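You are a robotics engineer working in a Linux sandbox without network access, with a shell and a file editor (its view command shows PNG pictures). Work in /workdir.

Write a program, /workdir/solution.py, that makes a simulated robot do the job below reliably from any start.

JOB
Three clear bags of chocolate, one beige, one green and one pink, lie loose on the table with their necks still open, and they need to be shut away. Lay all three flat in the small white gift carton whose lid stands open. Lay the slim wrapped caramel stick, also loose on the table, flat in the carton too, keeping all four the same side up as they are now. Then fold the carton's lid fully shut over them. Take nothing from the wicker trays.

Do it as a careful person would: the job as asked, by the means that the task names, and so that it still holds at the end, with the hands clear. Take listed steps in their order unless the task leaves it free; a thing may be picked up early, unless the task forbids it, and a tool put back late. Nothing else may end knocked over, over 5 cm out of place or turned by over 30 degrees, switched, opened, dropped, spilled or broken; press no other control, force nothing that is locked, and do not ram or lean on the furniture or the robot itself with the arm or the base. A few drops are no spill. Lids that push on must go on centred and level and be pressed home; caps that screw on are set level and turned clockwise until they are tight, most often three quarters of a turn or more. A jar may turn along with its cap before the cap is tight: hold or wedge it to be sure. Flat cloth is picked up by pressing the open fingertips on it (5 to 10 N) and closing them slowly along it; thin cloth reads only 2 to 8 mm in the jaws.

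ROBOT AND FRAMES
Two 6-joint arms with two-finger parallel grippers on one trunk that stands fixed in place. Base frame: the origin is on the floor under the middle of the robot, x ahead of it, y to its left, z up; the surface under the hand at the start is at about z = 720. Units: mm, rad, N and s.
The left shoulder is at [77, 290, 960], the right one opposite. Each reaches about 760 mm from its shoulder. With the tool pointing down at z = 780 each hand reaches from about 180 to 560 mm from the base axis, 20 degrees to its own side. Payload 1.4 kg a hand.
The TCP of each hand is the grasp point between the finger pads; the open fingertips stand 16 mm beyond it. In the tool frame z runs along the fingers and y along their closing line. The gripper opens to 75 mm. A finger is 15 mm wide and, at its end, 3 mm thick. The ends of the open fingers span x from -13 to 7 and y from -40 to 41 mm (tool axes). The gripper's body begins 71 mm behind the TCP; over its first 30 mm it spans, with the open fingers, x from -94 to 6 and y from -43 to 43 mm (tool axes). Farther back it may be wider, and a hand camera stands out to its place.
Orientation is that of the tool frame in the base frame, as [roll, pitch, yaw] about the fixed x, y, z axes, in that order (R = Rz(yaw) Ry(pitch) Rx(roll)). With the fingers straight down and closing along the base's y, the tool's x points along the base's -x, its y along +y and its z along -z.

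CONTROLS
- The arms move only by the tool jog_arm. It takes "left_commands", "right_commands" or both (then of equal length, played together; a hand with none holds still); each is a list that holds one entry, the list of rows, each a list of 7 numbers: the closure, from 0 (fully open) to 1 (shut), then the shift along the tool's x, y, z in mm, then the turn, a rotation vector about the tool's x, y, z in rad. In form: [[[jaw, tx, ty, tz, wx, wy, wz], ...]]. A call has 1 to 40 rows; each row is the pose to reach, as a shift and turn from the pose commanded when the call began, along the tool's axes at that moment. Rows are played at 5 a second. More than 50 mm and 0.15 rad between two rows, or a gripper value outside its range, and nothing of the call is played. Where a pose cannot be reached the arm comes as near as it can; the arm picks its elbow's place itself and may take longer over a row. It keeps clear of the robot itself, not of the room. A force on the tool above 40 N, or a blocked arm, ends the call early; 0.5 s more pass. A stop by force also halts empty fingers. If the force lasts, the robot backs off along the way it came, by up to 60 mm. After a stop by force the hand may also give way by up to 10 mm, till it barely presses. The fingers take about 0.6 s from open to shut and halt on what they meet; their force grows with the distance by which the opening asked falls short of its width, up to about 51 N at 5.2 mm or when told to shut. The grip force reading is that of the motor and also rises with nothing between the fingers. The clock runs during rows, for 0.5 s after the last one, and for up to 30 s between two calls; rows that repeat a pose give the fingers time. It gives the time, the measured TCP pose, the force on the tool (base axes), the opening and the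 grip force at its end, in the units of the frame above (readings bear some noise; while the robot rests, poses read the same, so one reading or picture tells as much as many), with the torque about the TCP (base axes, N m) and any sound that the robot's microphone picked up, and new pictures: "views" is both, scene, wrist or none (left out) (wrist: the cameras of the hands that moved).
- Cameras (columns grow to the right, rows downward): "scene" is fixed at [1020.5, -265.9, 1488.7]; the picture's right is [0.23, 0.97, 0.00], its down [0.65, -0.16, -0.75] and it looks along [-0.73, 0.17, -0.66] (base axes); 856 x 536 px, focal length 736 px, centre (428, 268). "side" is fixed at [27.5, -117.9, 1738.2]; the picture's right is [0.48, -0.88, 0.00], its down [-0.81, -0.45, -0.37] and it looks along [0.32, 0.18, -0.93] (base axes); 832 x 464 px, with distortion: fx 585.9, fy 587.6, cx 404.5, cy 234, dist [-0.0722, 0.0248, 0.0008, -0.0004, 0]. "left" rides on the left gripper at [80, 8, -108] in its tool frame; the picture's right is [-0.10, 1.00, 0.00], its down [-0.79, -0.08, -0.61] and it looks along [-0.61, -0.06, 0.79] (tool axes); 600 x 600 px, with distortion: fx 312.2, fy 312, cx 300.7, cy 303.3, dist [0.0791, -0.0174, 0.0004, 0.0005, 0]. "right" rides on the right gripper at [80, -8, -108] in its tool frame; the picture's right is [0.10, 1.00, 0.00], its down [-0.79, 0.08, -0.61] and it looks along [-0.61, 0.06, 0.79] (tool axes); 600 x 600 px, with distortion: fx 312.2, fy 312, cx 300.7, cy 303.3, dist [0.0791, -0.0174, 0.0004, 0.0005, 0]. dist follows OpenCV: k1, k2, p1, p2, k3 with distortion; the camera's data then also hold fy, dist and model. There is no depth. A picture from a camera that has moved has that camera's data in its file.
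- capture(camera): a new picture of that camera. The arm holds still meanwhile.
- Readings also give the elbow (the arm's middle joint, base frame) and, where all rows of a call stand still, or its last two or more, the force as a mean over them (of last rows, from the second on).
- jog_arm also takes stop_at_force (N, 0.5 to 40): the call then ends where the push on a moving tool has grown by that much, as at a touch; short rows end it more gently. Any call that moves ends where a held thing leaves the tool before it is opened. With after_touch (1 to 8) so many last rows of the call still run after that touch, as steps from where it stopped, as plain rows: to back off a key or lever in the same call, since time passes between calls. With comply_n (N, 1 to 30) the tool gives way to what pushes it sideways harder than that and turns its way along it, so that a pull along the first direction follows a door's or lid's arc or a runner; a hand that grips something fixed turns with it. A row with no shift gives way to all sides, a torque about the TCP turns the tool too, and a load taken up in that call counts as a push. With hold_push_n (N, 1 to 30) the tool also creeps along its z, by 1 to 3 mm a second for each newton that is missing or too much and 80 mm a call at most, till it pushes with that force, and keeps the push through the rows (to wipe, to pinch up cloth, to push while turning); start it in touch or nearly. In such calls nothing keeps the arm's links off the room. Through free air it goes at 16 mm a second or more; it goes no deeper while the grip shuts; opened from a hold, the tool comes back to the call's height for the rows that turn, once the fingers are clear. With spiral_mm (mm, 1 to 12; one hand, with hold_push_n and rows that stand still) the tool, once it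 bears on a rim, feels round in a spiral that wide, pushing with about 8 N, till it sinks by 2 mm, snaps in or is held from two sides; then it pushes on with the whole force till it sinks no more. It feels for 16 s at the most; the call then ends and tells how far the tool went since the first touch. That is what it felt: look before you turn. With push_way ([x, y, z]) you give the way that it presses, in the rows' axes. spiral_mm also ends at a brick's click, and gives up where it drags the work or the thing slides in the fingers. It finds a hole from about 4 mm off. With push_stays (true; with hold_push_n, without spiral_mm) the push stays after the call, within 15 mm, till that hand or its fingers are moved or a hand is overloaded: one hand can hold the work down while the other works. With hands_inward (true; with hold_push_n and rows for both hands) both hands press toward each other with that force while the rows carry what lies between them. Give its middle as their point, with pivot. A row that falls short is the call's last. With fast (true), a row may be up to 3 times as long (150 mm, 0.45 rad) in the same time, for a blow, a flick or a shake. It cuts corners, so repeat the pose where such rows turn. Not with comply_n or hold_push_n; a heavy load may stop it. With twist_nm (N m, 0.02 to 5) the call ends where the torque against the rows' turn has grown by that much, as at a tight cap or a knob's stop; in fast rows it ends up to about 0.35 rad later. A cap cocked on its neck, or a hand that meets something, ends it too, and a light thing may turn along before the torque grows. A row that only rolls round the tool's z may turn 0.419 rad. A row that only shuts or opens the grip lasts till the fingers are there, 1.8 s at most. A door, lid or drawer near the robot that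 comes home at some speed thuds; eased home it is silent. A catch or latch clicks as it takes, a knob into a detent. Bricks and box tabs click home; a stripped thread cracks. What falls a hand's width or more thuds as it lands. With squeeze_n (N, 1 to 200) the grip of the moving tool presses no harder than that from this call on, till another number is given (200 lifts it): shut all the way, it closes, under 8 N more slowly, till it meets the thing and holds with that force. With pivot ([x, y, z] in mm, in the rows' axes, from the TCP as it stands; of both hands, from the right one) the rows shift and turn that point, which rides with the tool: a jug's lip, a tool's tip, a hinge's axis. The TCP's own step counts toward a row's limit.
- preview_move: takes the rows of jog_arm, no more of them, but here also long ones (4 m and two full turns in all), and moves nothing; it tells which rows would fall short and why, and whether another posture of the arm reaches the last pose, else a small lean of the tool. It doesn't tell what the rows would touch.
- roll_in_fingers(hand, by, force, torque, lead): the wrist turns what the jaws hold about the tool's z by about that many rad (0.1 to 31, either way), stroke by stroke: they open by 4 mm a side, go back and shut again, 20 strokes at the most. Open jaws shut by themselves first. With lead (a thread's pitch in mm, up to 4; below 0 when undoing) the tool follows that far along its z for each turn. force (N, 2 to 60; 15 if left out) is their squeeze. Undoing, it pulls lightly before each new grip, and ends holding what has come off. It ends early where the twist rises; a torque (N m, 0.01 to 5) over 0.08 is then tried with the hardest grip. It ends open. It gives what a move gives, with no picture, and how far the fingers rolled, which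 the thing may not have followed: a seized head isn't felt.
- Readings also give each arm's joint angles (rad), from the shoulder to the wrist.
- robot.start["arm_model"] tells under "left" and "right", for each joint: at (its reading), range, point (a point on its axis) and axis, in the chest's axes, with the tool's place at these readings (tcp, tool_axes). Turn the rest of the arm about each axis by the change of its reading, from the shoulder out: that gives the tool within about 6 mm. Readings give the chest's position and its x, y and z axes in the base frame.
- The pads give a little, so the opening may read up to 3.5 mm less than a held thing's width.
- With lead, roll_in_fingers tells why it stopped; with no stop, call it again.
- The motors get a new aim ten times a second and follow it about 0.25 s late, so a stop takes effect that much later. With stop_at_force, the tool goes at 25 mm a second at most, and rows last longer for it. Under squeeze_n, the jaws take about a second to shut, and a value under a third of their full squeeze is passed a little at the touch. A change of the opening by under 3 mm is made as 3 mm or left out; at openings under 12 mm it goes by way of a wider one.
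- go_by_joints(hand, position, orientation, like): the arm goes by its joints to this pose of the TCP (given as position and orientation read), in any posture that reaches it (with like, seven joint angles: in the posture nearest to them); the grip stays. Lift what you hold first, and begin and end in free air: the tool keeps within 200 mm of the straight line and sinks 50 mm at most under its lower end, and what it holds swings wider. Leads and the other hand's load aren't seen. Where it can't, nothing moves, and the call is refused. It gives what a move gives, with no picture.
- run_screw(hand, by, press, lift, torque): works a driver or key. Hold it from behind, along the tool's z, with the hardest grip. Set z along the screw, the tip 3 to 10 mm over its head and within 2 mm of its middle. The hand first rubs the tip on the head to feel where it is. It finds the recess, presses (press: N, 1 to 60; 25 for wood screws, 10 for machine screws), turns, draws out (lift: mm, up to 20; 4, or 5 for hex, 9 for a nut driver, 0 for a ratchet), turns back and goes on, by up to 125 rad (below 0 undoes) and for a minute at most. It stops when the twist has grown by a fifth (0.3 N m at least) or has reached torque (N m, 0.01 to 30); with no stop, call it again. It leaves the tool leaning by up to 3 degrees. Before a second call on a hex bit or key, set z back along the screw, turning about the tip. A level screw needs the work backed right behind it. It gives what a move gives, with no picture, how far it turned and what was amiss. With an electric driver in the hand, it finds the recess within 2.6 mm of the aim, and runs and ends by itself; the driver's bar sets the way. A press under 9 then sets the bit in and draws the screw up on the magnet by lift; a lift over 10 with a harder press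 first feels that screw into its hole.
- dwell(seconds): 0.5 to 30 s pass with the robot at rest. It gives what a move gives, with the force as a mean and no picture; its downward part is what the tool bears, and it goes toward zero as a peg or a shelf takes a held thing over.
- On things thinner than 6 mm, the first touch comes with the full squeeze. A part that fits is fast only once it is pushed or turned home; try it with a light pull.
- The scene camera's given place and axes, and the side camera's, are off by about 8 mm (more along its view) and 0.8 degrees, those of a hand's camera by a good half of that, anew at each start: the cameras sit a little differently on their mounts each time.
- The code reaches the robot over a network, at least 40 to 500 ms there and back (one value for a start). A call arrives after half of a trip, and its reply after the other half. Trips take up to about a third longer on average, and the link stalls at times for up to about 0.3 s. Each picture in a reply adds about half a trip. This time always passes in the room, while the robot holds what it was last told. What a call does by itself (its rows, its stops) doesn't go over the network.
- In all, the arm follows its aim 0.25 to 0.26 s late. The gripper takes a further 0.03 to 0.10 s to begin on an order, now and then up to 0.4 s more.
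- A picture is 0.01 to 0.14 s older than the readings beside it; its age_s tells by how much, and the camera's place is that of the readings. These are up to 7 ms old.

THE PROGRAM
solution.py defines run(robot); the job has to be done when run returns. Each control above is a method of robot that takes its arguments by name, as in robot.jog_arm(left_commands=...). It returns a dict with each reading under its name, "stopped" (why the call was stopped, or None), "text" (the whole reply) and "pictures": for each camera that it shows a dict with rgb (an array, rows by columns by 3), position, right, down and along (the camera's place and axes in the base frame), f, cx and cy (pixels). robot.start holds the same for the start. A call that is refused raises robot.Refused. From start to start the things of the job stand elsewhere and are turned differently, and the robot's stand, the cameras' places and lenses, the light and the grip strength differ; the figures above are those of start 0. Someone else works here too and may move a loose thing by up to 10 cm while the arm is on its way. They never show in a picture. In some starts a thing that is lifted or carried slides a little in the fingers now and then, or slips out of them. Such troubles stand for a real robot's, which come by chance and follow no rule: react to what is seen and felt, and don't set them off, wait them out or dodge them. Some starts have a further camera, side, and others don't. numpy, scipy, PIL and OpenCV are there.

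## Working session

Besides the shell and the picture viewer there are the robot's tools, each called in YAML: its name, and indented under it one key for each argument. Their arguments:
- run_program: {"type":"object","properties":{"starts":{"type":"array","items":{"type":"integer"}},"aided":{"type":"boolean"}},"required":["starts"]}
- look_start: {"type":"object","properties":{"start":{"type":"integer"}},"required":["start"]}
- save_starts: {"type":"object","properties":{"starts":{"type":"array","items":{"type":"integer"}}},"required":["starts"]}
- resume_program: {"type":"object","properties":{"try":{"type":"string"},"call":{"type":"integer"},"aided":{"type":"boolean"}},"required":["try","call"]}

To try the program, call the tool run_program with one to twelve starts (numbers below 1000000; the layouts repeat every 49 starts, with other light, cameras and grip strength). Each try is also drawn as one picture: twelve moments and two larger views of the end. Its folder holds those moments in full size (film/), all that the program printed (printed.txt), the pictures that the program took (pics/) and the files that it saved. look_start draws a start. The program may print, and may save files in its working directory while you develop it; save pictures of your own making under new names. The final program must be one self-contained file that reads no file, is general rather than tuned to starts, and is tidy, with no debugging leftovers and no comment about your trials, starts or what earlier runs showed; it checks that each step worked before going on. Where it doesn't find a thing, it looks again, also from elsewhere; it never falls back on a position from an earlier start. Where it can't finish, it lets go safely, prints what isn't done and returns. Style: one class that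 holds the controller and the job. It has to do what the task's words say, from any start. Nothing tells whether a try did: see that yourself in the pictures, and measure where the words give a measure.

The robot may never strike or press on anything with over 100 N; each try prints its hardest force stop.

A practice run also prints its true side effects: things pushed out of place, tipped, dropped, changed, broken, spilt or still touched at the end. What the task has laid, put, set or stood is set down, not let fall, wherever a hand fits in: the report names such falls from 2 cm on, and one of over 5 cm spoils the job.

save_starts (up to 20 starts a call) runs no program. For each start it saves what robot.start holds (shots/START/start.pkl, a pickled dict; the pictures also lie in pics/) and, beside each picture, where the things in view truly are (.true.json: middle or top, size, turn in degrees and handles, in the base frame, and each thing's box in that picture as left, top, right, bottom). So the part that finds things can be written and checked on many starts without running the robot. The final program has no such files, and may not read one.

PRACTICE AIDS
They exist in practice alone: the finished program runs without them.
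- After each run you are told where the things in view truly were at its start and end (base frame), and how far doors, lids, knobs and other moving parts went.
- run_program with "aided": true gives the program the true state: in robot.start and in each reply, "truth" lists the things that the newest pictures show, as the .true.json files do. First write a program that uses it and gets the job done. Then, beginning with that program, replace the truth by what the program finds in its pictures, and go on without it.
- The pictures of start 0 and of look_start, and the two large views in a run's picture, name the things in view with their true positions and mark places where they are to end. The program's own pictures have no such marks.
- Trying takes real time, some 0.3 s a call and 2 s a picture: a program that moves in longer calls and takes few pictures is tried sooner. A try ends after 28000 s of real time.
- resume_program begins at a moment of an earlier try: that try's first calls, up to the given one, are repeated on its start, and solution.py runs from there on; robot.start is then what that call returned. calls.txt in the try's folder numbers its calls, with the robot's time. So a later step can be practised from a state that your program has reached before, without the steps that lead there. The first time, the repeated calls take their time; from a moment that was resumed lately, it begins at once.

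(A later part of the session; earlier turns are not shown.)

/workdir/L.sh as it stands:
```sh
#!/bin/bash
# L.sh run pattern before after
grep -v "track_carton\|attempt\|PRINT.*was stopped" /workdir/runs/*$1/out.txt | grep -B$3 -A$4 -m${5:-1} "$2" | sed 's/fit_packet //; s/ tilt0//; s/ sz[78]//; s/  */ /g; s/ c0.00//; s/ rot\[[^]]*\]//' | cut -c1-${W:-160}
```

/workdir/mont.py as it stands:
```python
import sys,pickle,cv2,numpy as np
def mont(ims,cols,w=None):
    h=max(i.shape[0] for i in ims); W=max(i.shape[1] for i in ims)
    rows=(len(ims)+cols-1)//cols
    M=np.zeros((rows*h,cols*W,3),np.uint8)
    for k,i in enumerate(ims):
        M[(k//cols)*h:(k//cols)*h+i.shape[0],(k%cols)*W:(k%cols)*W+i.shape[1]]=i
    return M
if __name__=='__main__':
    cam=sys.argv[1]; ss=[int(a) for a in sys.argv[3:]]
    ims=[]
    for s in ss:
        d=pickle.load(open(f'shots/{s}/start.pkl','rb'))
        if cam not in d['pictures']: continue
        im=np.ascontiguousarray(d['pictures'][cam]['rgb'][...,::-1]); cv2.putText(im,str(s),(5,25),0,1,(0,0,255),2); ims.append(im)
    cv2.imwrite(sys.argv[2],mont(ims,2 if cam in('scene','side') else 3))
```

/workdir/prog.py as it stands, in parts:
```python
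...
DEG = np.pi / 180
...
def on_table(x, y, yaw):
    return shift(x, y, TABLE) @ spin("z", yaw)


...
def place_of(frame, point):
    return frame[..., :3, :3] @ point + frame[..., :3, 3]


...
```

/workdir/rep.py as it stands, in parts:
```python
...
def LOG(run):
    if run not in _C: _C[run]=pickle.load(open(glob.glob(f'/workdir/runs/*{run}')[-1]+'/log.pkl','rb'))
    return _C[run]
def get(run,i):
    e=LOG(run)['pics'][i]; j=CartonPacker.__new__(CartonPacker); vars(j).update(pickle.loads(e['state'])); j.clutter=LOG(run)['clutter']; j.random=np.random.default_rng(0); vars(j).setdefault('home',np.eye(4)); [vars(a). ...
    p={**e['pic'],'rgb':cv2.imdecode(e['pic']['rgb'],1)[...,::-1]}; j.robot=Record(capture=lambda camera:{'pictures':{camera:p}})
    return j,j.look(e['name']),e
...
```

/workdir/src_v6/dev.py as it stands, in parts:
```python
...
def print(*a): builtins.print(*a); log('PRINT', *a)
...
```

```bash
cd /workdir && W=150 ./L.sh 040_start2030 "FORCED" 0 200 | grep -v "slide miss" | head -90
```

```text
[51] FORCED DROP [-56.9 -7.9 73.6]/84.9
[53] set_jaw w0.0
[53] PRINT Setback: forced drop.
[59] note_packets p24 bag 2.30 [ 453. -178.] | car 1.95 [568. 308.] | bag 1.92 [424. 234.] | bag 1.68 [309. 25.]
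[61] fit_carton p25 left met59 share0.80 lid121.0 ERR [-2.2 2.4 0.5]/-0.1
[64] fit_carton p26 left met87 share0.76 lid121.0 ERR [0.6 3.1 1.8]/-0.4
[67] fit_carton p27 left met49 share0.67 lid121.0 ERR [-6.7 2.2 -0.1]/3.5
[71] find_stray p29 s0.70 c1.00 [-84.7 -3.8 0. ]/91.4 nod-0 ERR almond [-4.6 2.1 0. ]/0.2
[71] plan_grip inf left p-45 s-30 l-4 a-45 w75 
[71] count_in False [-84.7 -3.8 0. ]/91.4 carton ERR [-0.3 -1.6 0. ]/-0.2
[71] plan_grip inf left p-45 s-30 l-4 a-45 w75 
[73] best_packet p30 refind o0.53 s0.80 r0.03 t1.45 ERR almond [1.4 0.8 8. ]/0.2
[73] plan_grip inf left p-45 s-30 l-4 a-45 w75 
[73] plan_nudge 0.1 left from[-20. -0.] [ 65.7 -36.1] x[ 0.3 0.9 -0. ] z[-0. -0. -1.]
[74] set_jaw w0.0
[82] lower h7.4 d[-0.5 -0. ] F[-1.1, 1.7, 1.4]
[90] note_packets p34 bag 2.30 [ 453. -179.] | bag 1.99 [366. -7.] | car 1.95 [568. 308.] | bag 1.90 [420. 234.]
[90] plan_grip 0.3 left p0 s0 l0 a-12 w70 
[92] best_packet p35 refind o0.76 s0.72 r0.02 t1.36 ERR almond [ 2.6 3.3 11. ]/0.5
[92] plan_grip 0.3 left p0 s0 l0 a-12 w70 
[95] best_packet p36 refind o0.75 s0.70 r0.03 t1.29 ERR almond [3.8 3.2 8. ]/0.5
[102] lower h3.4 d[ 0.9 -0.2] F[-2.4, 1.5, 2.0]
[103] set_jaw w43.1
[105] p37 pick o0.46 s0.75 r0.03 c1.00 t1.70 moved[ 2. -0.1 0. ]/-1.5 ERR almond [2.7 2.4 2.7]/-1.0 tilt1
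[105] p37 pick o0.46 s0.75 r0.03 c1.00 t1.70 moved[ 2. -0.1 0. ]/-1.5 ERR almond [2.7 2.4 2.7]/-1.0 tilt1
[107] p38 lay o0.13 s0.85 r0.03 c1.00 t1.36 moved[-1. -0. 0.]/1.5 ERR almond [ 0.3 1. -0. ]/0.7 tilt1
[107] p38 lay o0.13 s0.85 r0.03 c1.00 t1.36 moved[-1. -0. 0.]/1.5 ERR almond [ 0.3 1. -0. ]/0.7 tilt1
[107] fit_carton p38 left met63 share0.86 lid121.0 ERR [-0.8 -0.5 1.9]/0.2
[116] lower h2.2 d[0.1 0.6] F[0.2, -1.7, 0.7]
[121] p39 lay o0.00 s0.73 r0.03 c1.00 t1.29 moved[ 0. -4. 0.]/-0.0 ERR almond [ 0.4 -3. 0. ]/-0.0
[121] count_in True [5. 1.6 4. ]/89.8 carton ERR [ 3.3 -0.5 0. ]/1.2
[126] note_packets p43 bag 2.28 [ 453. -179.] | car 1.95 [568. 308.] | bag 1.93 [423. 235.]
[126] plan_grip 0.4 left p-7 s0 l0 a-12 w70 
[128] best_packet p44 refind o0.80 s0.80 r0.16 t1.49 ERR strawberry [ 2.1 -0.9 8. ]/-1.0
[128] plan_grip 0.6 left p-7 s-10 l0 a-12 w74 
[131] best_packet p45 refind o0.84 s0.75 r0.17 t1.48 ERR strawberry [ 3.1 -2. 5. ]/-1.0
[139] lower h1.3 d[ 2.2 -0.2] F[-1.3, 0.1, 3.6]
[140] set_jaw w43.3
[142] p46 pick o0.50 s0.93 r0.17 c0.94 t1.91 moved[5. 0. 0.]/0.0 ERR strawberry [ 2.2 -1.3 4. ]/0.0 tilt7
[142] p46 pick o0.54 s0.91 r0.17 c0.94 t1.87 moved[ 4. 0. -0.]/0.0 ERR strawberry [ 1.2 -1.3 4. ]/0.0 tilt7
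[143] FORCED DROP [-10.1 -6. 71.7]/89.4
[145] set_jaw w0.0
[145] PRINT Setback: forced drop.
[151] note_packets p50 bag 2.26 [ 453. -176.] | car 1.95 [568. 308.]
[156] find_stray p52 s0.81 c0.84 [-27.7 -8.9 12.5]/88.9 nod-0 ERR strawberry [5.4 0. 3.5]/0.2 tilt16
[156] plan_grip inf left p-45 s-30 l-4 a-45 w75 
[156] count_in True [-27.7 -8.9 12.5]/88.9 carton ERR [0.6 4.7 0. ]/0.3
[156] PRINT The bag can't be laid anew and stays as it lies, perhaps not flat.
[161] note_packets p56 bag 2.30 [ 452. -178.] | car 1.94 [568. 308.]
[161] plan_grip 1.6 right p-7 s0 l0 a-12 w70 
[163] best_packet p57 refind o0.82 s0.88 r-0.14 t1.57 ERR matcha [-4.6 -2.4 5. ]/1.5
[163] plan_grip 1.6 right p-7 s0 l0 a-12 w70 
[166] best_packet p58 refind o0.74 s0.89 r-0.14 t1.48 ERR matcha [-6.6 -2.5 5. ]/1.5
[173] lower h-0.8 d[-0.7 -0.1] F[1.1, 0.8, 0.1]
[174] set_jaw w43.7
[176] p59 pick o0.30 s0.76 r-0.14 c0.83 t1.49 moved[5. 1.1 0. ]/1.5 ERR matcha [-2.6 -2. -1.6]/2.1
[176] p59 pick o0.29 s0.88 r-0.14 c0.83 t1.57 moved[7. 1.2 0. ]/1.5 ERR matcha [-0.6 -1.9 -1.7]/2.1
[177] FORCED DROP [-36. -4.8 70.6]/-94.0
[179] set_jaw w0.0
[179] PRINT Setback: forced drop.
[185] note_packets p63 car 1.95 [568. 308.]
[190] find_stray p65 s0.73 c0.93 [-34.4 2.3 21.1]/-91.6 nod-9 ERR matcha [ 0.6 -0.8 -7.9]/-0.9 tilt27
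[190] plan_grip inf left p-45 s-30 l-4 a-45 w75 
[190] count_in True [-34.4 2.3 21.1]/-91.6 carton ERR [-0.9 -0.1 0. ]/0.6
[190] PRINT The bag can't be laid anew and stays as it lies, perhaps not flat.
[195] note_packets p69 car 1.96 [568. 308.]
[195] plan_grip 0.1 left p0 s0 l0 a-12 w54 
[197] best_packet p70 refind o0.93 s0.50 r0.07 t1.39 ERR caramel [ 0.9 -2.3 9. ]/-0.0
[197] plan_grip 0.1 left p0 s0 l0 a-12 w54 
[200] best_packet p71 refind o0.84 s0.75 r0.08 t1.50 ERR caramel [ 4.9 -1.2 6. ]/1.5
[207] lower h-0.3 d[0.8 0.3] F[-1.5, -0.1, 1.0]
[208] set_jaw w28.5
[210] p72 pick o0.19 s0.89 r0.08 c1.00 t1.63 moved[-5. 0. 0.]/-0.0 ERR caramel [-0.5 -1.6 -1. ]/0.7 tilt1
[210] p72 pick o0.20 s0.88 r0.08 c1.00 t1.61 moved[-4. -0. 0.]/-0.0 ERR caramel [ 0.5 -1.6 -1. ]/0.7 tilt1
[211] FORCED DROP [-27.2 -79.5 69.6]/76.5
[213] set_jaw w0.0
[213] PRINT Setback: forced drop.
[219] note_packets p76 car 1.80 [443. 107.]
[224] fit_carton p78 left met90 share0.78 lid121.0 ERR [-2.7 1.2 1.2]/0.7
[230] find_stray p81 s0.59 c0.95 [ -28.7 -151.3 7.7]/82.9 nod6 ERR caramel [ 0.5 -2.5 8.7]/2.1
[230] plan_grip 0.1 left p0 s0 l0 a-12 w54 
[230] plan_grip 0.1 left p0 s0 l0 a-12 w54 
[232] best_packet p82 refind o0.41 s0.71 r0.08 t1.36 ERR caramel [-8.2 2.7 1.8]/2.1
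[232] plan_grip 0.1 left p0 s0 l0 a-12 w54 
[235] best_packet p83 refind o0.69 s0.84 r0.08 t1.53 ERR caramel [ 0.8 -0.2 12.8]/0.6
[241] lower h-5.3 d[-1.8 1.5] F[-4.3, 2.7, 1.7]
[242] set_jaw w28.1
[244] p84 pick o0.41 s0.67 r0.08 c1.00 t1.57 moved[-0. -1. 0.]/-1.5 ERR caramel [ 0.4 -0.1 2.5]/-1.0 tilt1
[244] p84 pick o0.41 s0.67 r0.08 c1.00 t1.57 moved[-0. -1. 0.]/-1.5 ERR caramel [ 0.4 -0.1 2.5]/-1.0 tilt1
[246] p85 lay o0.00 s0.95 r0.08 c0.97 t1.44 moved[-5. 0.9 0. ]/1.5 ERR caramel [-2.4 2.6 3.5]/0.3 tilt6
```

View /workdir/runs/040_start2030/film.png

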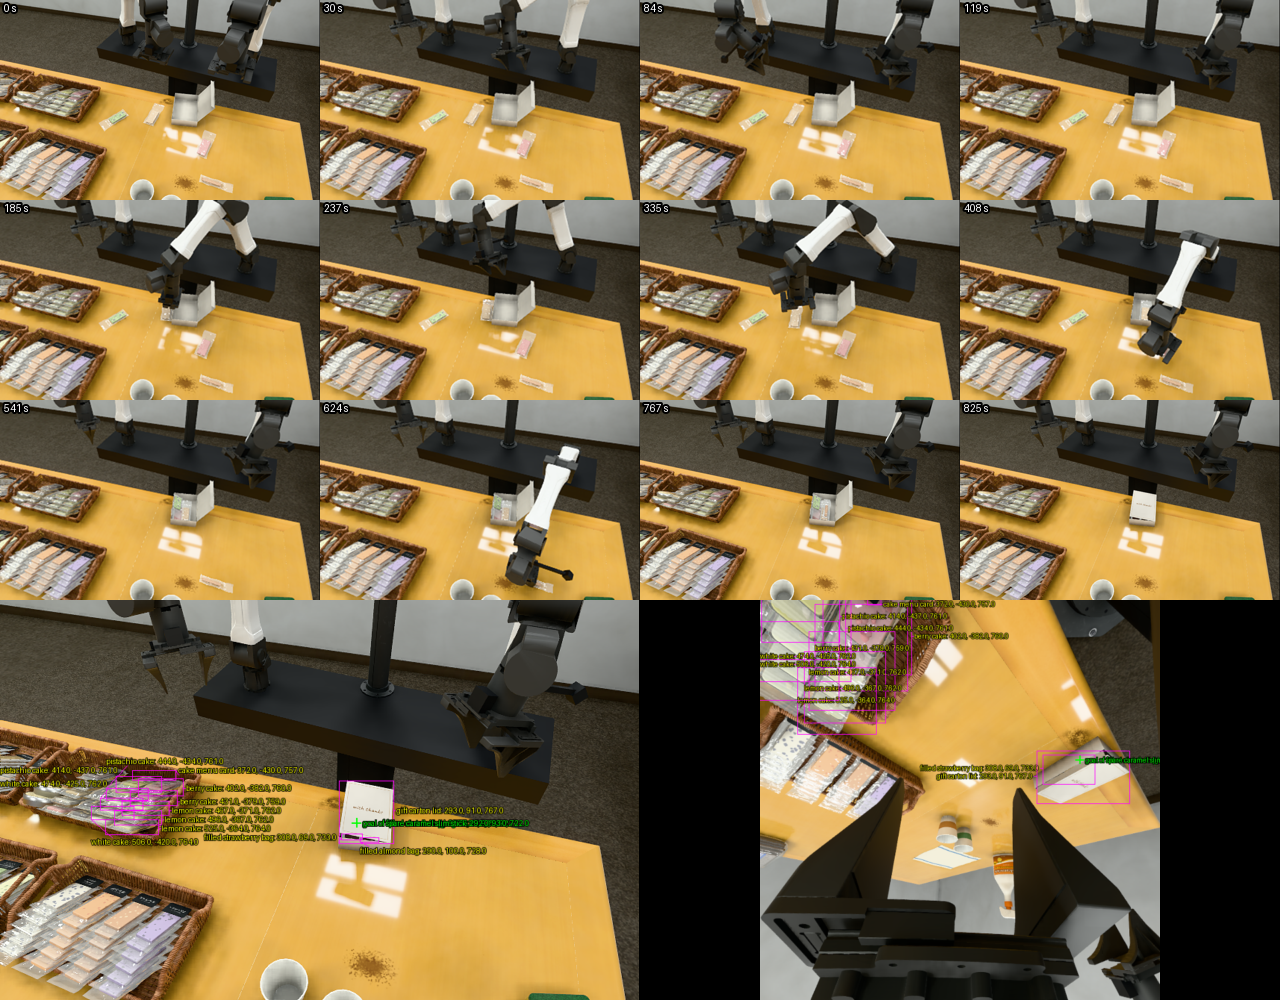

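```bash
cd /workdir && tail -22 runs/040_start2030/out.txt | cut -c1-170; echo; tail -42 runs/040_start2015/out.txt | cut -c1-150 | grep -v track_carton | head -24
```

```text
[242] set_jaw w28.1
[244] fit_packet p84 pick o0.41 s0.67 r0.08 c1.00 t1.57 moved[-0. -1.  0.]/-1.5 ERR caramel [ 0.4 -0.1  2.5]/-1.0 sz7 tilt1
[244] fit_packet p84 pick o0.41 s0.67 r0.08 c1.00 t1.57 moved[-0. -1.  0.]/-1.5 ERR caramel [ 0.4 -0.1  2.5]/-1.0 sz7 tilt1
[246] fit_packet p85 lay o0.00 s0.95 r0.08 c0.97 t1.44 moved[-5.   0.9  0. ]/1.5 ERR caramel [-2.4  2.6  3.5]/0.3 sz7 tilt6
[246] fit_packet p85 lay o0.00 s0.95 r0.08 c0.97 t1.44 moved[-5.   0.9  0. ]/1.5 ERR caramel [-2.4  2.6  3.5]/0.3 sz7 tilt6
[246] fit_carton p85 left met60 share0.85 lid121.0 ERR [-3.8  1.3  4.6]/0.7
[256] lower h3.3 d[-5.3  3.3] rot[-0.6  0.9  0.1] F[1.2, -1.2, 2.1]
[261] fit_carton p86 left met75 share0.79 lid121.0 ERR [-3.4  1.   1.3]/0.6
[261] fit_packet p86 lay o0.00 s0.70 r0.08 c0.92 t1.21 moved[  5. -21.   0.]/-0.0 ERR caramel [ 1.5 -2.1 17.5]/0.5 sz7 tilt0
[261] count_in True [13.8 10.4 29.5]/89.8 carton ERR [1.3 1.1 0. ]/0.7
[261] attempt pack True clock761.1 real1032 cpu211 rss376
[266] track_carton [288.8  93.  720. ]/104.2 lid121.0 ERR [-0.2  3.4  0. ]/0.2
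[266] note_packets p90 
[266] plan_fold 0.0 left x[ 0.   1.  -0.1] z[-0.  -0.1 -1. ]
[267] set_jaw w0.0
[274] lower h14.9 d[ 1.  -0.1] rot[ 0.3 -0.1  0.3] F[1.1, 1.2, 4.3]
[278] fit_carton p91 left met79 share0.82 lid0.0 ERR [-3.2 -0.1  6.9]/0.9
[278] fit_carton p91 left met46 share0.81 lid18.0 ERR [-2.1  1.4  2.7]/0.7
[278] fit_carton p91 left met71 share0.65 lid87.3 ERR [-3.2 -0.1  7.4]/0.7
[278] attempt shut_lid True clock814.1 real1123 cpu218 rss390
[280] PRINT The job is done.
[280] {'jog_arm': 797.1, 'capture': 112.9} 92

[623] fit_carton p159 left met85 share1.00 lid7.5 ERR [-3.4 -2.8 -0.7]/0.4
[623] fit_carton p159 left met67 share0.67 lid69.0 ERR [-3.5 -3.  -1.2]/0.4
[623] PRINT Setback: the lid stands 7 degrees open.
[629] note_packets p163 
[629] plan_fold 0.1 left x[-0.3  1.  -0.1] z[-0.2 -0.1 -1. ]
[630] set_jaw w0.2
[639] lower h3.8 d[10.1 -5.9] rot[ 2.4  0.7 -0.1] F[-4.9, 2.9, 1.9]
[642] fit_carton p164 left met83 share0.68 lid0.0 ERR [-17.8   0.7  -5.5]/0.0
[642] fit_carton p164 left met84 share1.00 lid7.0 ERR [-3.3 -3.1 -0. ]/0.6
[642] fit_carton p164 left met69 share0.70 lid70.0 ERR [-3.5 -3.3 -0.5]/0.7
[642] PRINT Setback: the lid stands 7 degrees open.
[648] note_packets p168 
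[648] plan_fold 0.1 left x[-0.3  1.  -0.1] z[-0.2 -0.1 -1. ]
[649] set_jaw w0.0
[658] lower h4.2 d[ 9.2 -7.3] rot[ 2.4  1.  -0.1] F[-6.9, 4.4, 2.7]
[661] fit_carton p169 left met84 share0.69 lid0.0 ERR [-18.8   1.9  -6.4]/0.2
[661] fit_carton p169 left met85 share1.00 lid6.7 ERR [-4.  -2.1 -0.1]/0.8
[661] fit_carton p169 left met68 share0.69 lid70.3 ERR [-4.1 -2.2 -0.1]/0.8
[661] PRINT Setback: the lid stands 7 degrees open.
[667] note_packets p173 
[667] plan_fold 0.1 left x[-0.3  1.  -0.1] z[-0.2 -0.1 -1. ]
[668] set_jaw w0.0
[677] lower h3.9 d[10.4 -5.5] rot[ 2.6  0.8 -0.6] F[4.4, -2.1, 1.6]
[680] fit_carton p174 left met91 share0.73 lid0.0 ERR [-17.6   1.2  -6.8]/-0.1
```

```bash
cd /workdir && cat rep.py pm.py; sed -n '/^def carton_faces/,/^def outline_of/p' src/b_geo.py
```

```text
import sys,pickle,glob,time,os
from mont import mont
exec(open('/workdir/prog.py').read())
np.set_printoptions(precision=2,suppress=True,linewidth=190)
cv2.setNumThreads(1)
_C={}
def LOG(run):
    if run not in _C: _C[run]=pickle.load(open(glob.glob(f'/workdir/runs/*{run}')[-1]+'/log.pkl','rb'))
    return _C[run]
def get(run,i):
    e=LOG(run)['pics'][i]; j=CartonPacker.__new__(CartonPacker); vars(j).update(pickle.loads(e['state'])); j.clutter=LOG(run)['clutter']; j.random=np.random.default_rng(0); vars(j).setdefault('home',np.eye(4)); [vars(a).setdefault('base',np.zeros(3)) for a in j.arms.values()]
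    p={**e['pic'],'rgb':cv2.imdecode(e['pic']['rgb'],1)[...,::-1]}; j.robot=Record(capture=lambda camera:{'pictures':{camera:p}})
    return j,j.look(e['name']),e
def draw(j,v,carton=None,packets=()):
    im=np.ascontiguousarray(v.rgb[...,::-1]).astype(np.uint8); c=carton or j.carton
    if c:
        pts,_=carton_edges((inv(c.frame)@v.camera)[:3,3],c.lid)
        for u in project(v,carry(c.frame,pts)): cv2.circle(im,tuple(np.round(u*8).astype(int).tolist()),10,(0,0,255),-1,shift=3)
    for p in packets:
        for m,h,z in((0,p.shape.film,4),(p.shape.sweet_at,p.shape.sweet,p.shape.thick-1)):
            cv2.polylines(im,[np.round(8*project(v,carry(p.frame,np.array([[m+a*h[0],b*h[1],z] for a,b in((1,1),(1,-1),(-1,-1),(-1,1))])))).astype(np.int32)],True,(255,0,0),1,shift=3)
    return im
if __name__=='__main__':
    ims=[]
    for a in sys.argv[1:]:
        if '_' in a: run=a; continue
        j,v,e=get(run,int(a)); arm=j.arms.get(v.name)
        im=draw(j,v,None,j.loose+([Record(shape=arm.held.shape,frame=j.tool_at(arm)@arm.held.frame)] if arm and arm.held else []))
        im=im[:450] if v.hand else im; k=min(480/im.shape[1],360/im.shape[0]); im=cv2.resize(im,None,fx=k,fy=k,interpolation=cv2.INTER_AREA)
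        cv2.putText(im,f"{a} {e['why']}",(4,16),0,.55,(255,0,0),2); ims.append(im)
    cv2.imwrite('/workdir/v/a.png',mont(ims,min(3,len(ims))))
import cv2,glob,sys
from mont import mont
d=glob.glob('/workdir/runs/*'+sys.argv[1])[-1]+'/pics/'
ims=[]
for n in sys.argv[2:]:
    f=glob.glob(d+n+'*.png')[0]; im=cv2.imread(f)
    if 'right' in f or 'left' in f: im=im[:450]
    k=min(480/im.shape[1],360/im.shape[0]); im=cv2.resize(im,None,fx=k,fy=k,interpolation=cv2.INTER_AREA)
    cv2.putText(im,n,(4,16),0,.55,(255,0,0),2); ims.append(im)
cv2.imwrite('/workdir/v/a.png',mont(ims,min(3,len(ims))))
def carton_faces(lid):
    """Corners of the four walls, the floor, the lid and its flap in the carton's frame."""
    foot = np.array([[1, 1, 0], [1, -1, 0], [-1, -1, 0], [-1, 1, 0]]) * [HALF_WIDTH, HALF_LENGTH, 0]
    rim = foot + [0, 0, RIM]
    out, inward = np.array([[-np.cos(lid), 0, np.sin(lid)], [-np.sin(lid), 0, -np.cos(lid)]])
    fold = rim[:2] + (LID - 2.3) * out + [[0, -2, 0], [0, 2, 0]]
    walls = [[foot[i], foot[i - 1], rim[i - 1], rim[i]] for i in range(4)]
    return np.array(walls + [foot + [0, 0, 2],
                             [rim[0], rim[1], rim[1] + LID * out, rim[0] + LID * out],
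                             [fold[0], fold[1], fold[1] + FLAP * inward, fold[0] + FLAP * inward]])


def unobstructed(points, eye, lid):
    """Which points the carton leaves in sight of the eye (all in the carton's frame)."""
    rays = eye - points
    length = norm(rays, axis=-1)
    free = np.ones(length.shape, bool)
    for face in carton_faces(lid):
        sides = face[[1, 3]] - face[0]
        normal = np.cross(*sides)
        part = ((face[0] - points) @ normal) / (rays @ normal + 1e-9)
        hit = (points + part[..., None] * rays - face[0]) @ sides.T / (sides ** 2).sum(1)
        free &= ~((part * length > 0.5) & (part < 1) & (abs(hit - 0.5) < 0.5).all(-1))
    return free


def carton_edges(eye, lid):
    """Points on the carton's edges that the eye can see, and the edges' directions there."""
    faces = carton_faces(lid)
    lines = [wall[pair] for wall in faces[:4] for pair in ([0, 1], [2, 3], [0, 3])]
    lines += [faces[5][pair] for pair in ([1, 2], [2, 3], [3, 0])] + [faces[6][[2, 3]]]
    points, along = [], []
    for a, b in lines:
        count = int(norm(b - a) / 8)
        points += [a + (b - a) * (i + 0.5) / count for i in range(count)]
        along += [(b - a) / norm(b - a)] * count
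    seen = unobstructed(np.array(points), eye, lid)
    return np.array(points)[seen], np.array(along)[seen]
```

```bash
cd /workdir && python3 - <<'E'
import glob,re,os
rows=[]
for f in sorted(glob.glob('runs/*/out.txt')):
    L=open(f).read().split('\n')
    for i,l in enumerate(L):
        if ' plan_fold ' in l and 'inf' not in l:
            seg=[]
            for m in L[i+1:]:
                if 'plan_fold' in m or 'attempt' in m or 'PRINT' in m: seg.append(m);break
                seg.append(m)
            h=[re.search(r'lower h(\S+)',m).group(1) for m in seg if ' lower ' in m]
            s=[re.search(r'share(\S+) lid(\S+)',m).groups() for m in seg if 'fit_carton' in m]
            if h and s: rows.append((f.split('/')[1],h[-1],' '.join(a+'@'+b for a,b in s[:2]),'OPEN' if 'stands' in seg[-1] else '', os.path.exists(f.replace('out.txt','log.pkl'))))
print(len(rows))
import numpy as np
ok=[r for r in rows if not r[3] and int(r[0][:3])>=12]
print('h',np.sort([float(r[1]) for r in ok]))
print('share',np.sort([float(r[2][:4]) for r in ok]))
print([r for r in rows if r[3]][:14])
print(sum(r[4] for r in ok))
E
```

```text
85
h [-1.6 -1.1 -0.6 -0.4 -0.3 -0.1 -0.   0.2  0.3  0.4  0.5  0.6  0.8  0.8
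  0.9  1.   1.1  1.1  1.1  1.3  1.4  1.4  1.5  1.5  1.5  1.6  1.6  1.7
  1.7  1.7  1.8  1.8  1.9  2.   2.   2.1  2.1  2.2  2.3  2.4  2.4  2.4
  2.5  2.6  2.6  2.6  2.7  2.7  2.7  2.7  2.8  3.1  3.1  3.1  3.1  3.2
  3.2  3.3  3.3  3.5  3.6  3.6  3.8  3.8  4.5  4.7  5.2 14.9]
share [0.82 0.86 0.86 0.86 0.88 0.89 0.89 0.89 0.9  0.9  0.9  0.91 0.91 0.93
 0.93 0.93 0.93 0.94 0.94 0.94 0.94 0.94 0.95 0.95 0.95 0.95 0.96 0.96
 0.96 0.96 0.96 0.97 0.97 0.97 0.97 0.97 0.98 0.98 0.98 0.99 0.99 0.99
 0.99 0.99 0.99 0.99 0.99 0.99 1.   1.   1.   1.   1.   1.   1.   1.
 1.   1.   1.   1.   1.   1.   1.   1.   1.   1.   1.   1.  ]
[('008_start0', '-0.4', '0.94@0.0 0.95@4.0', 'OPEN', True), ('018_start27', '5.7', '0.86@0.0 1.00@6.8', 'OPEN', True), ('018_start27', '5.2', '0.86@0.0 1.00@6.1', 'OPEN', True), ('027_start43', '2.1', '0.84@0.0 0.87@21.9', 'OPEN', True), ('033_start1036', '1.5', '0.98@0.0 0.99@4.0', 'OPEN', True), ('040_start2015', '4.7', '0.64@0.0 1.00@8.1', 'OPEN', True), ('040_start2015', '4.7', '0.66@0.0 1.00@7.6', 'OPEN', True), ('040_start2015', '3.3', '1.00@6.6 1.00@7.5', 'OPEN', True), ('040_start2015', '3.8', '0.68@0.0 1.00@7.0', 'OPEN', True), ('040_start2015', '4.2', '0.69@0.0 1.00@6.7', 'OPEN', True), ('040_start2015', '3.9', '0.73@0.0 1.00@6.3', 'OPEN', True), ('040_start2015', '3.9', '0.72@0.0 1.00@6.0', 'OPEN', True)]
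68
```

```bash
cd /workdir && export OMP_NUM_THREADS=1 OPENBLAS_NUM_THREADS=1; python3 rep.py 040_start2030 52 65 91; cat t48.py | head -30; python3 t48.py | cut -c1-200 | tail -20
```

```text
from rep import *
import re
N=['filled almond bag', 'filled matcha bag', 'filled strawberry bag', 'spare caramel slim stick']
import rep
for f in sorted(glob.glob('/workdir/runs/0[123]*/out.txt')):
    run=f.split('/')[-2]
    if int(run[:3])<15: continue
    L=open(f).read().split('\n')
    for l in L:
        if 'TEXT' in l and 'held thing left' in l and os.path.exists(f[:-7]+'log.pkl'):
            n=int(re.match(r'\[(\d+)',l)[1]); P=LOG(run)['pics']
            b=[e for e in P if e['call']<n][-1]; a=[e for e in P if e['call']>n][:6]
            try:
                j=CartonPacker.__new__(CartonPacker); vars(j).update(pickle.loads(b['state'])); [vars(x).setdefault('base',np.zeros(3)) for x in j.arms.values()]
                m=[m for m in LOG(run)['moves'] if m['n']>=n][0]; arm=j.arms['left' if 'left hand' in l else 'right']; m=[m for m in LOG(run)['moves'] if m['n']>=n and m['hand']==arm.hand][0]
                t=j.tool_at(arm,m['here']); tip=place_of(t,TIP); t0=place_of(j.tool_at(arm),TIP)
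                name=min((x for x in N if x in b['truth']),key=lambda x:norm(t0-b['truth'][x]['centre'])); T0,T1=b['truth'][name],a[-1]['truth'][name]
                along=(t0-T0['centre'])[:2]@[np.cos((T0['yaw']+90)*DEG),np.sin((T0['yaw']+90)*DEG)]
                h=t@arm.held.frame if arm.held else np.eye(4)
                print(run,name.split()[1],f"h{tip[2]-720:.0f} along{along:.0f} nod{h[2,0]/DEG:.0f} roll{h[2,1]/DEG:.0f} dc{apart(t,j.carton.frame):.0f} -> z{T1['centre'][2]} tilt{T1.get('tilt')} went",(inv(h)@pose(T1['centre']))[:2,3].round(),f"turn{wrap((T1['yaw']+90)*DEG-yaw_of(h))/DEG:.0f}")
            except Exception as e: print(run,'?',repr(e))
    rep._C.clear()
015_start2 almond h13 along4 nod0 roll0 dc195 -> z724.0 tilt0 went [ 502. -141.] turn-23
016_start26 matcha h154 along-10 nod-4 roll-1 dc197 -> z724.0 tilt0 went [15. -3.] turn-0
017_start12 caramel h34 along-16 nod0 roll-0 dc208 -> z723.0 tilt0 went [-1. -2.] turn-1
017_start17 caramel h35 along-13 nod0 roll0 dc25 -> z730.0 tilt20 went [329.  58.] turn-111
020_start53 matcha h70 along-14 nod-2 roll-0 dc118 -> z724.0 tilt0 went [  5. -14.] turn-8
021_start59 caramel h33 along-19 nod0 roll0 dc232 -> z723.0 tilt0 went [440. 334.] turn20
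021_start67 caramel h69 along-30 nod-0 roll-0 dc53 -> z734.0 tilt138 went [ 3. 27.] turn-177
021_start72 almond h188 along-12 nod0 roll-0 dc197 -> z724.0 tilt0 went [ 19. -11.] turn2
022_start116 matcha h69 along-14 nod1 roll-1 dc223 -> z724.0 tilt0 went [ 21. -25.] turn-4
031_start26 strawberry h73 along-9 nod3 roll-2 dc54 -> z724.0 tilt0 went [ 11. -30.] turn13
031_start26 matcha h155 along-14 nod-3 roll-0 dc161 -> z724.0 tilt0 went [ 18. -12.] turn4
031_start26 caramel h65 along-4 nod4 roll2 dc214 -> z723.0 tilt180 went [-29. -31.] turn171
033_start1036 caramel h61 along-14 nod-11 roll-3 dc231 -> z723.0 tilt0 went [79. 32.] turn2
```

View /workdir/v/a.png

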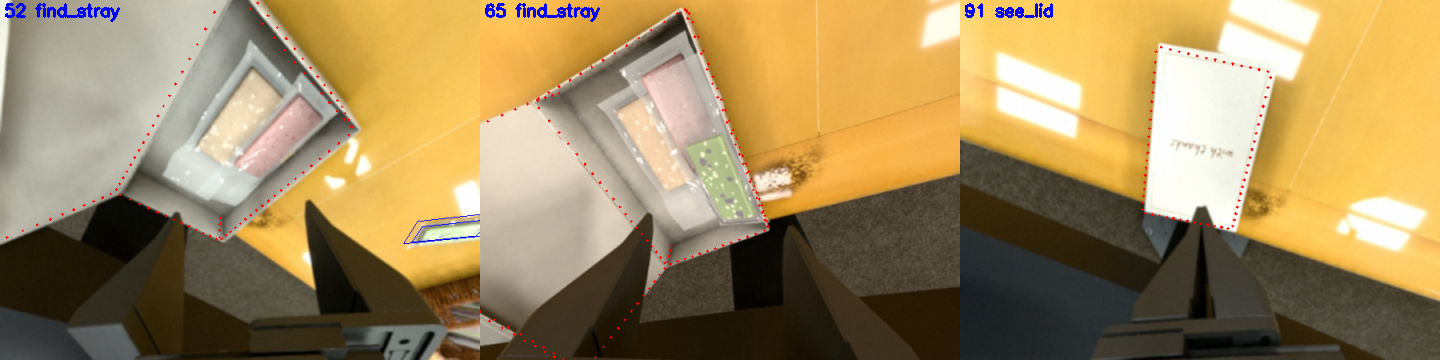

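```bash
cd /workdir && W=150 ./L.sh 040_start2022 "FORCED" 0 200 | grep -v "slide miss\|note_packets\|fit_carton\|plan_grip inf\| pick o\| lay o" | head -48; echo ======; W=150 ./L.sh 040_start2015 "FORCED" 0 400 | grep "FORCED\|find_stray\|count_in\|PRINT\|lower\|shove\|nudge" | head -52; grep track_carton runs/040_start2015/out.txt | cut -c1-60 | uniq -f1 | head -20
```

```text
[53] FORCED DROP [-41.3 -43.6 70.3]/79.0
[55] set_jaw w0.0
[55] PRINT Setback: forced drop.
[68] find_stray p27 s0.77 c0.99 [-45.1 -44.6 34.9]/79.5 nod-0 ERR strawberry [ 4.7 0.8 -3.1]/-0.8
[68] plan_grip 4.5 left p-7 s-10 l0 a-45 w74 
[68] plan_grip 4.5 left p-7 s-10 l0 a-45 w74 
[70] best_packet p28 refind o0.37 s0.83 r0.20 t1.43 ERR strawberry [2.7 0.8 1.8]/-0.8
[70] plan_grip 4.3 left p-7 s-10 l0 a-45 w74 
[73] best_packet p29 refind o0.38 s0.90 r0.20 t1.47 ERR strawberry [ 1.6 -1.2 1.9]/-0.8
[79] lower h-4.7 d[-1.1 1.6] F[-1.1, 1.8, 1.2]
[80] set_jaw w42.9
[90] lower h0.5 d[ 1.5 -0.2] F[0.1, 0.7, 1.2]
[98] plan_grip 0.0 left p7 s0 l0 a-12 w70 
[100] best_packet p35 refind o0.79 s0.83 r0.20 t1.51 ERR strawberry [-4. 1.1 5. ]/-1.0
[100] plan_grip 0.0 left p7 s0 l0 a-12 w70 
[103] best_packet p36 refind o0.80 s0.76 r0.21 t1.41 ERR strawberry [-5. 1.1 5. ]/-1.0
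[110] lower h-1.0 d[ 0.2 -0.6] F[0.2, 0.0, 0.9]
[111] set_jaw w42.3
[124] lower h1.0 d[ 1.1 -0.2] F[2.7, -2.2, 0.9]
[129] count_in True [ 1.4 -0.7 4. ]/90.0 carton ERR [1.4 3.1 0. ]/-1.0
[134] plan_grip 0.4 right p30 s0 l0 a-12 w70 
[136] best_packet p44 refind o0.81 s0.87 r-0.12 t1.60 ERR matcha [5.5 1.3 8. ]/0.0
[136] plan_grip 0.4 right p30 s0 l0 a-12 w70 
[139] best_packet p45 refind o0.78 s0.84 r-0.10 t1.48 ERR matcha [8.5 2.3 5. ]/0.0
[145] lower h1.9 d[-1.3 1.1] F[-0.7, -0.2, 3.1]
[146] set_jaw w43.5
[149] FORCED DROP [-41.7 63.4 67.1]/86.5
[151] set_jaw w0.0
[151] PRINT Setback: forced drop.
[162] find_stray p52 s0.71 c0.89 [-44.5 66.2 33.7]/87.9 nod2 ERR matcha [ 6.2 0.8 -4.3]/1.3
[162] count_in False [-44.5 66.2 33.7]/87.9 carton ERR [-0.3 4.3 0. ]/-0.6
[164] best_packet p53 refind o0.37 s0.88 r-0.10 t1.44 ERR matcha [4.1 0.9 3.7]/-0.2
[164] plan_shove 0.7 right
[165] set_jaw w0.0
[171] lower h-0.4 d[-0.2 -1.5] F[-1.7, -0.8, 1.5]
[183] search_carton [295.2 6.6 716. ]/-128.1 met159 share0.96 ERR [-1.6 2.7 -4. ]/-0.1
[188] find_stray p63 s0.70 c0.93 [-43.2 65.8 34.6]/86.7 nod2 ERR matcha [ 4.1 2.3 -3.4]/-0.4
[188] count_in False [-43.2 65.8 34.6]/86.7 carton ERR [-1.6 2.7 0. ]/-0.1
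[191] best_packet p64 refind o0.36 s0.88 r-0.10 t1.46 ERR matcha [ 4.1 -0.7 1.6]/-0.4
[194] best_packet p65 refind o0.37 s0.90 r-0.10 t1.46 ERR matcha [2. 1.3 4.7]/-0.4
[194] plan_shove LOGFAIL AttributeError("'types.SimpleNamespace' object has no attribute 'arm'")
[194] PRINT Setback: no grip brings the bag to the carton.
[204] find_stray p71 s0.73 c0.90 [-43.5 65.5 35.6]/87.9 nod2 ERR matcha [ 5.2 1.4 -2.4]/0.7
[204] count_in False [-43.5 65.5 35.6]/87.9 carton ERR [-0.5 4. 0. ]/-0.2
[206] best_packet p72 refind o0.39 s0.90 r-0.10 t1.47 ERR matcha [3. 1.4 5.7]/-0.8
[209] best_packet p73 refind o0.46 s0.85 r-0.10 t1.46 ERR matcha [ 3. -0.6 2.6]/-0.8
[209] plan_shove LOGFAIL AttributeError("'types.SimpleNamespace' object has no attribute 'arm'")
[209] PRINT Setback: no grip brings the bag to the carton.
======
[53] FORCED DROP [-8.7 39.4 61.7]/-91.3
[55] PRINT Setback: forced drop.
[66] find_stray p27 s0.65 c0.94 [-3.2 12.3 4. ]/-90.4 nod-0 ERR strawberry [ 2.3 -3.2 0. ]/0.2
[80] lower h2.3 d[ 0.6 -1.1] F[-4.1, 2.5, 0.6]
[94] lower h2.6 d[-0.5 -0.7] F[-6.2, 1.7, 0.4]
[114] lower h1.5 d[-0.6 -0.8] F[-2.3, 0.6, 1.4]
[132] lower h2.5 d[1.2 0.6] F[-0.5, -0.4, -0.3]
[137] count_in True [-1.1 3.4 4. ]/89.9 carton ERR [-4.9 -0.4 0. ]/0.4
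[154] lower h-0.7 d[ 4. -0.7] F[0.5, -0.3, 1.3]
[158] FORCED DROP [-65.2 50.3 70. ]/-99.2
[160] PRINT Setback: forced drop.
[171] find_stray p52 s0.80 c0.94 [-103.7 53.8 0. ]/-110.0 nod-0 ERR matcha [-2.8 4.1 -2. ]/-179.6 tilt176
[173] plan_nudge 1.0 right from[-79. -0.] [55.8 50.1] x[ 0.6 -0.8 -0.3] z[ 0. 0.3 -0.9]
[182] lower h0.6 d[1. 0.3] F[-0.5, 0.4, 1.1]
[202] lower h0.9 d[0.8 0.3] F[-1.6, -0.6, 2.3]
[223] lower h0.7 d[ 0.7 -0.1] F[-0.8, 0.7, -0.1]
[242] lower h0.1 d[-0.3 0.5] F[-1.1, -0.8, 2.3]
[256] lower h1.5 d[ 1.7 -0.2] F[3.1, -3.3, 0.4]
[261] count_in True [-0.4 -1.7 12.5]/-90.0 carton ERR [-2.9 -3.2 0. ]/1.0
[279] lower h-0.1 d[-0.7 0.5] F[-2.1, -1.1, 2.4]
[283] FORCED DROP [-0.8 17.3 70.1]/90.0
[285] PRINT Setback: forced drop.
[295] find_stray p83 s0.71 c1.00 [ 0.4 15. 21. ]/92.4 nod-0 ERR almond [1.5 3.5 0. ]/2.0
[306] lower h-3.7 d[ 0.2 -0.7] F[1.9, 3.2, -0.4]
[318] lower h1.5 d[4.7 2.3] F[3.8, 2.3, -1.3]
[339] lower h0.4 d[1.8 1.4] F[9.0, 3.0, 1.3]
[342] PRINT Setback: the bag lies askew in the right hand.
[353] lower h0.6 d[3.8 1.8] F[-0.3, -0.8, 1.8]
[408] lower h-0.4 d[-0.6 -0. ] F[-3.6, -0.8, -0.1]
[411] PRINT Setback: the bag lies askew in the right hand.
[421] lower h3.5 d[0.5 3.3] F[0.8, 2.0, 0.1]
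[442] lower h0.5 d[-2.6 1.5] F[-0.7, -0.6, 1.7]
[457] lower h4.0 d[ 0.1 -0.4] F[3.9, -1.7, 0.7]
[462] count_in True [ 3.9 -4.6 21. ]/91.4 carton ERR [-2.6 -1.8 0. ]/-0.1
[481] lower h1.4 d[-0.6 1.5] F[0.4, -0.4, 1.3]
[485] FORCED DROP [ -8.4 -56.2 67.1]/-91.0
[487] PRINT Setback: forced drop.
[498] find_stray p132 s0.87 c0.98 [-11.3 -29.9 39.4]/-92.8 nod-12 ERR caramel [ 0.4 -1.7 -1.6]/0.1 tilt12
[511] lower h3.4 d[ 3.2 -3.4] F[7.3, -4.6, -0.7]
[526] lower h1.7 d[0.2 0.8] F[4.5, -0.3, 1.0]
[547] lower h1.7 d[1. 0.4] F[1.3, 0.3, 1.6]
[562] lower h1.7 d[ 4.5 -2.6] F[-0.4, 1.0, 1.4]
[567] count_in True [-4.2 3.3 29.5]/-90.1 carton ERR [-3.4 -0. 0. ]/0.3
[582] lower h4.7 d[ 7. -2.5] F[-2.9, 0.4, 2.4]
[585] PRINT Setback: the lid stands 8 degrees open.
[601] lower h4.7 d[ 7.2 -5. ] F[-0.8, 0.2, 1.0]
[604] PRINT Setback: the lid stands 8 degrees open.
[620] lower h3.3 d[ 9.1 -5.5] F[4.3, -3.5, 0.9]
[623] PRINT Setback: the lid stands 7 degrees open.
[639] lower h3.8 d[10.1 -5.9] F[-4.9, 2.9, 1.9]
[642] PRINT Setback: the lid stands 7 degrees open.
[658] lower h4.2 d[ 9.2 -7.3] F[-6.9, 4.4, 2.7]
[38] track_carton [464.2  80.9 720. ]/153.3 lid121.0 ERR [0.
[61] track_carton [467.5  82.  720. ]/153.7 lid121.0 ERR [-2
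[102] track_carton [467.4  81.7 720. ]/153.5 lid121.0 ERR [-
[142] track_carton [466.2  82.7 720. ]/153.7 lid121.0 ERR [-
[166] track_carton [466.2  82.4 720. ]/153.4 lid121.0 ERR [-
[190] track_carton [466.2  82.5 720. ]/153.6 lid121.0 ERR [-
[231] track_carton [466.2  82.6 720. ]/153.7 lid121.0 ERR [-
[266] track_carton [466.2  82.5 720. ]/153.7 lid121.0 ERR [-
[291] track_carton [466.5  82.4 720. ]/153.7 lid121.0 ERR [-
[326] track_carton [463.9  78.9 720. ]/153.4 lid121.0 ERR [-
[363] track_carton [464.3  78.8 720. ]/153.5 lid121.0 ERR [-
[431] track_carton [464.  79. 720.]/153.5 lid121.0 ERR [-2.7
[467] track_carton [464.7  79.5 720. ]/153.7 lid121.0 ERR [-
[493] track_carton [464.3  79.7 720. ]/153.8 lid121.0 ERR [-
[534] track_carton [464.1  80.4 720. ]/154.1 lid121.0 ERR [-
[572] track_carton [464.1  81.2 720. ]/154.4 lid121.0 ERR [-
[591] track_carton [471.8  76.5 720. ]/153.5 lid8.1 ERR [-4.
[610] track_carton [479.   71.7 720. ]/153.5 lid7.6 ERR [-4.
[629] track_carton [489.3  66.8 720. ]/153.1 lid6.6 ERR [-5.
[648] track_carton [498.3  60.6 720. ]/153.1 lid7.0 ERR [-3.
```

```bash
cd /workdir && export OMP_NUM_THREADS=1 OPENBLAS_NUM_THREADS=1; grep -A22 "^\[562\] lower" runs/040_start2015/out.txt | cut -c1-150; python3 - <<'E'
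from rep import *
P=LOG('040_start2015')['pics']
for i in list(range(142,152))+[len(P)-1]:
    e=P[i]; T=e['truth']; c=T['gift carton']; C=on_table(*c.get('top',c.get('centre'))[:2],c['yaw']*DEG)
    print(i,e['call'],e['why'],c.get('top',c.get('centre')),c.get('tilt'),' | '.join(f"{n.split()[1][:4]} {place_of(inv(C),T[n]['centre']).round()} y{T[n]['yaw']-c['yaw']:.0f} t{T[n].get('tilt')}" for n in T if 'carton' not in n))
print(P[-1]['truth'])
E
python3 rep.py 040_start2015 143 144 149
```

```text
[562] lower h1.7 d[ 4.5 -2.6] rot[ 1.2 -0.  -0. ] F[-0.4, 1.0, 1.4]
[567] fit_packet p144 lay o0.00 s0.76 r0.07 c0.98 t1.28 moved[-4. -1.  0.]/0.0 ERR caramel [-4.2 -3.6 -3.5]/0.1 sz7 tilt13
[567] count_in True [-4.2  3.3 29.5]/-90.1 carton ERR [-3.4 -0.   0. ]/0.3
[567] attempt pack True clock1444.4 real2007 cpu259 rss504
[572] track_carton [464.1  81.2 720. ]/154.4 lid121.0 ERR [-1.8 -3.4  0. ]/1.4
[572] note_packets p148 
[572] plan_fold 0.0 left x[-0.3  1.   0.1] z[-0.   0.1 -1. ]
[573] set_jaw w0.6
[582] lower h4.7 d[ 7.  -2.5] rot[ 1.4  1.2 -0.2] F[-2.9, 0.4, 2.4]
[585] fit_carton p149 left met79 share0.64 lid0.0 ERR [-16.3   0.8  -2.5]/0.6
[585] fit_carton p149 left met85 share1.00 lid8.1 ERR [-3.4 -2.4 -0.5]/1.0
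[585] fit_carton p149 left met64 share0.65 lid75.0 ERR [-3.9 -2.5 -2.4]/1.0
[585] PRINT Setback: the lid stands 8 degrees open.
[591] track_carton [471.8  76.5 720. ]/153.5 lid8.1 ERR [-4.9 -3.1  0. ]/0.5
[591] note_packets p153 
[591] plan_fold 0.0 left x[-0.3  1.   0.1] z[-0.   0.1 -1. ]
[592] set_jaw w0.0
[600]   TEXT None ['heard: thud']
[601] lower h4.7 d[ 7.2 -5. ] rot[1.4 1.5 0.2] F[-0.8, 0.2, 1.0]
[604] fit_carton p154 left met82 share0.66 lid0.0 ERR [-16.8   0.8  -3.7]/0.5
[604] fit_carton p154 left met85 share1.00 lid7.6 ERR [-3.3 -2.6 -0.2]/0.9
[604] fit_carton p154 left met63 share0.65 lid75.6 ERR [-3.8 -2.6 -2.1]/0.9
[604] PRINT Setback: the lid stands 8 degrees open.
142 550 pick [461.0, 79.0, 739.0] 0 almo [-10.  14.  27.] y1 t12 | matc [-10. -21.  26.] y-177 t12 | stra [-1.  0.  8.] y0 t0 | cara [  24. -170.   35.] y-153 t0
143 552 lay [461.0, 79.0, 739.0] 0 almo [-10.  14.  27.] y1 t12 | matc [-10. -21.  26.] y-177 t12 | stra [-1.  0.  8.] y0 t0 | cara [ 1. 15. 68.] y-179 t0
144 567 lay [461.0, 79.0, 739.0] 0 almo [-16.  14.  26.] y0 t13 | matc [ -7. -23.  26.] y-179 t13 | stra [ 0. -3.  8.] y1 t0 | cara [-4. -1. 37.] y-180 t13
145 569 survey [461.0, 79.0, 739.0] 0 almo [-16.  14.  26.] y0 t13 | matc [ -7. -23.  26.] y-179 t13 | stra [ 0. -3.  8.] y1 t0 | cara [-4. -1. 37.] y-180 t13
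146 570 survey [461.0, 79.0, 739.0] 0 almo [-16.  14.  26.] y0 t13 | matc [ -7. -23.  26.] y-179 t13 | stra [ 0. -3.  8.] y1 t0 | cara [-4. -1. 37.] y-180 t13
147 571 survey [461.0, 79.0, 739.0] 0 almo [-16.  14.  26.] y0 t13 | matc [ -7. -23.  26.] y-179 t13 | stra [ 0. -3.  8.] y1 t0 | cara [-4. -1. 37.] y-180 t13
148 572 survey [461.0, 79.0, 739.0] 0 almo [-16.  14.  26.] y0 t13 | matc [ -7. -23.  26.] y-179 t13 | stra [ 0. -3.  8.] y1 t0 | cara [-4. -1. 37.] y-180 t13
149 585 see_lid [466.0, 76.0, 739.0] 0 almo [-26.  15.  23.] y0 t14 | matc [-10. -27.  26.] y-179 t14 | stra [ -3. -13.  10.] y1 t4 | cara [-1.  3. 35.] y-185 t13
150 588 survey [466.0, 76.0, 739.0] 0 almo [-26.  15.  23.] y0 t14 | matc [-10. -27.  26.] y-179 t14 | stra [ -3. -13.  10.] y1 t4 | cara [-1.  3. 35.] y-185 t13
151 589 survey [466.0, 76.0, 739.0] 0 almo [-26.  15.  23.] y0 t14 | matc [-10. -27.  26.] y-179 t14 | stra [ -3. -13.  10.] y1 t4 | cara [-1.  3. 35.] y-185 t13
179 699 see_lid [518.0, 46.0, 739.0] 0 almo [-26.  15.  24.] y0 t14 | matc [ -8. -24.  25.] y-180 t14 | stra [-11. -14.  10.] y0 t5 | cara [ 8. 12. 31.] y-192 t13
{'filled almond bag': {'name': 'filled almond bag', 'centre': [535.0, 21.0, 744.0], 'size': [50.0, 128.0, 8.0], 'yaw': 153.0, 'tilt': 14, 'foot_top_z': [724.0, 764.0]}, 'gift carton': {'name': 'gift carton', 'centre': [518.0, 46.0, 739.0], 'size': [110.0, 160.0, 38.0], 'yaw': 153.0, 'tilt': 0, 'foot_top_z': [720.0, 758.0]}, 'filled matcha bag': {'name': 'filled matcha bag', 'centre': [536.0, 64.0, 745.0], 'size': [50.0, 128.0, 8.0], 'yaw': -27.0, 'tilt': 14, 'foot_top_z': [725.0, 765.0]}, 'filled strawberry bag': {'name': 'filled strawberry bag', 'centre': [534.0, 53.0, 730.0], 'size': [50.0, 128.0, 8.0], 'yaw': 153.0, 'tilt': 5, 'foot_top_z': [720.0, 739.0]}, 'spare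 caramel slim stick': {'name': 'spare caramel slim stick', 'centre': [506.0, 39.0, 751.0], 'size': [29.0, 116.0, 7.0], 'yaw': -39.0, 'tilt': 13, 'foot_top_z': [735.0, 768.0]}, 'gift carton lid': {'name': 'gift carton lid', 'centre': [521.0, 45.0, 764.0], 'handles': [[567.0, 21.0, 767.0]], 'moves': 'turns', 'axis': [-0.46, -0.89, 0.0], 'pivot': [469.0, 71.0, 759.0], 'now': 5.4, 'shut_open': [0.0, 150.0]}}
```

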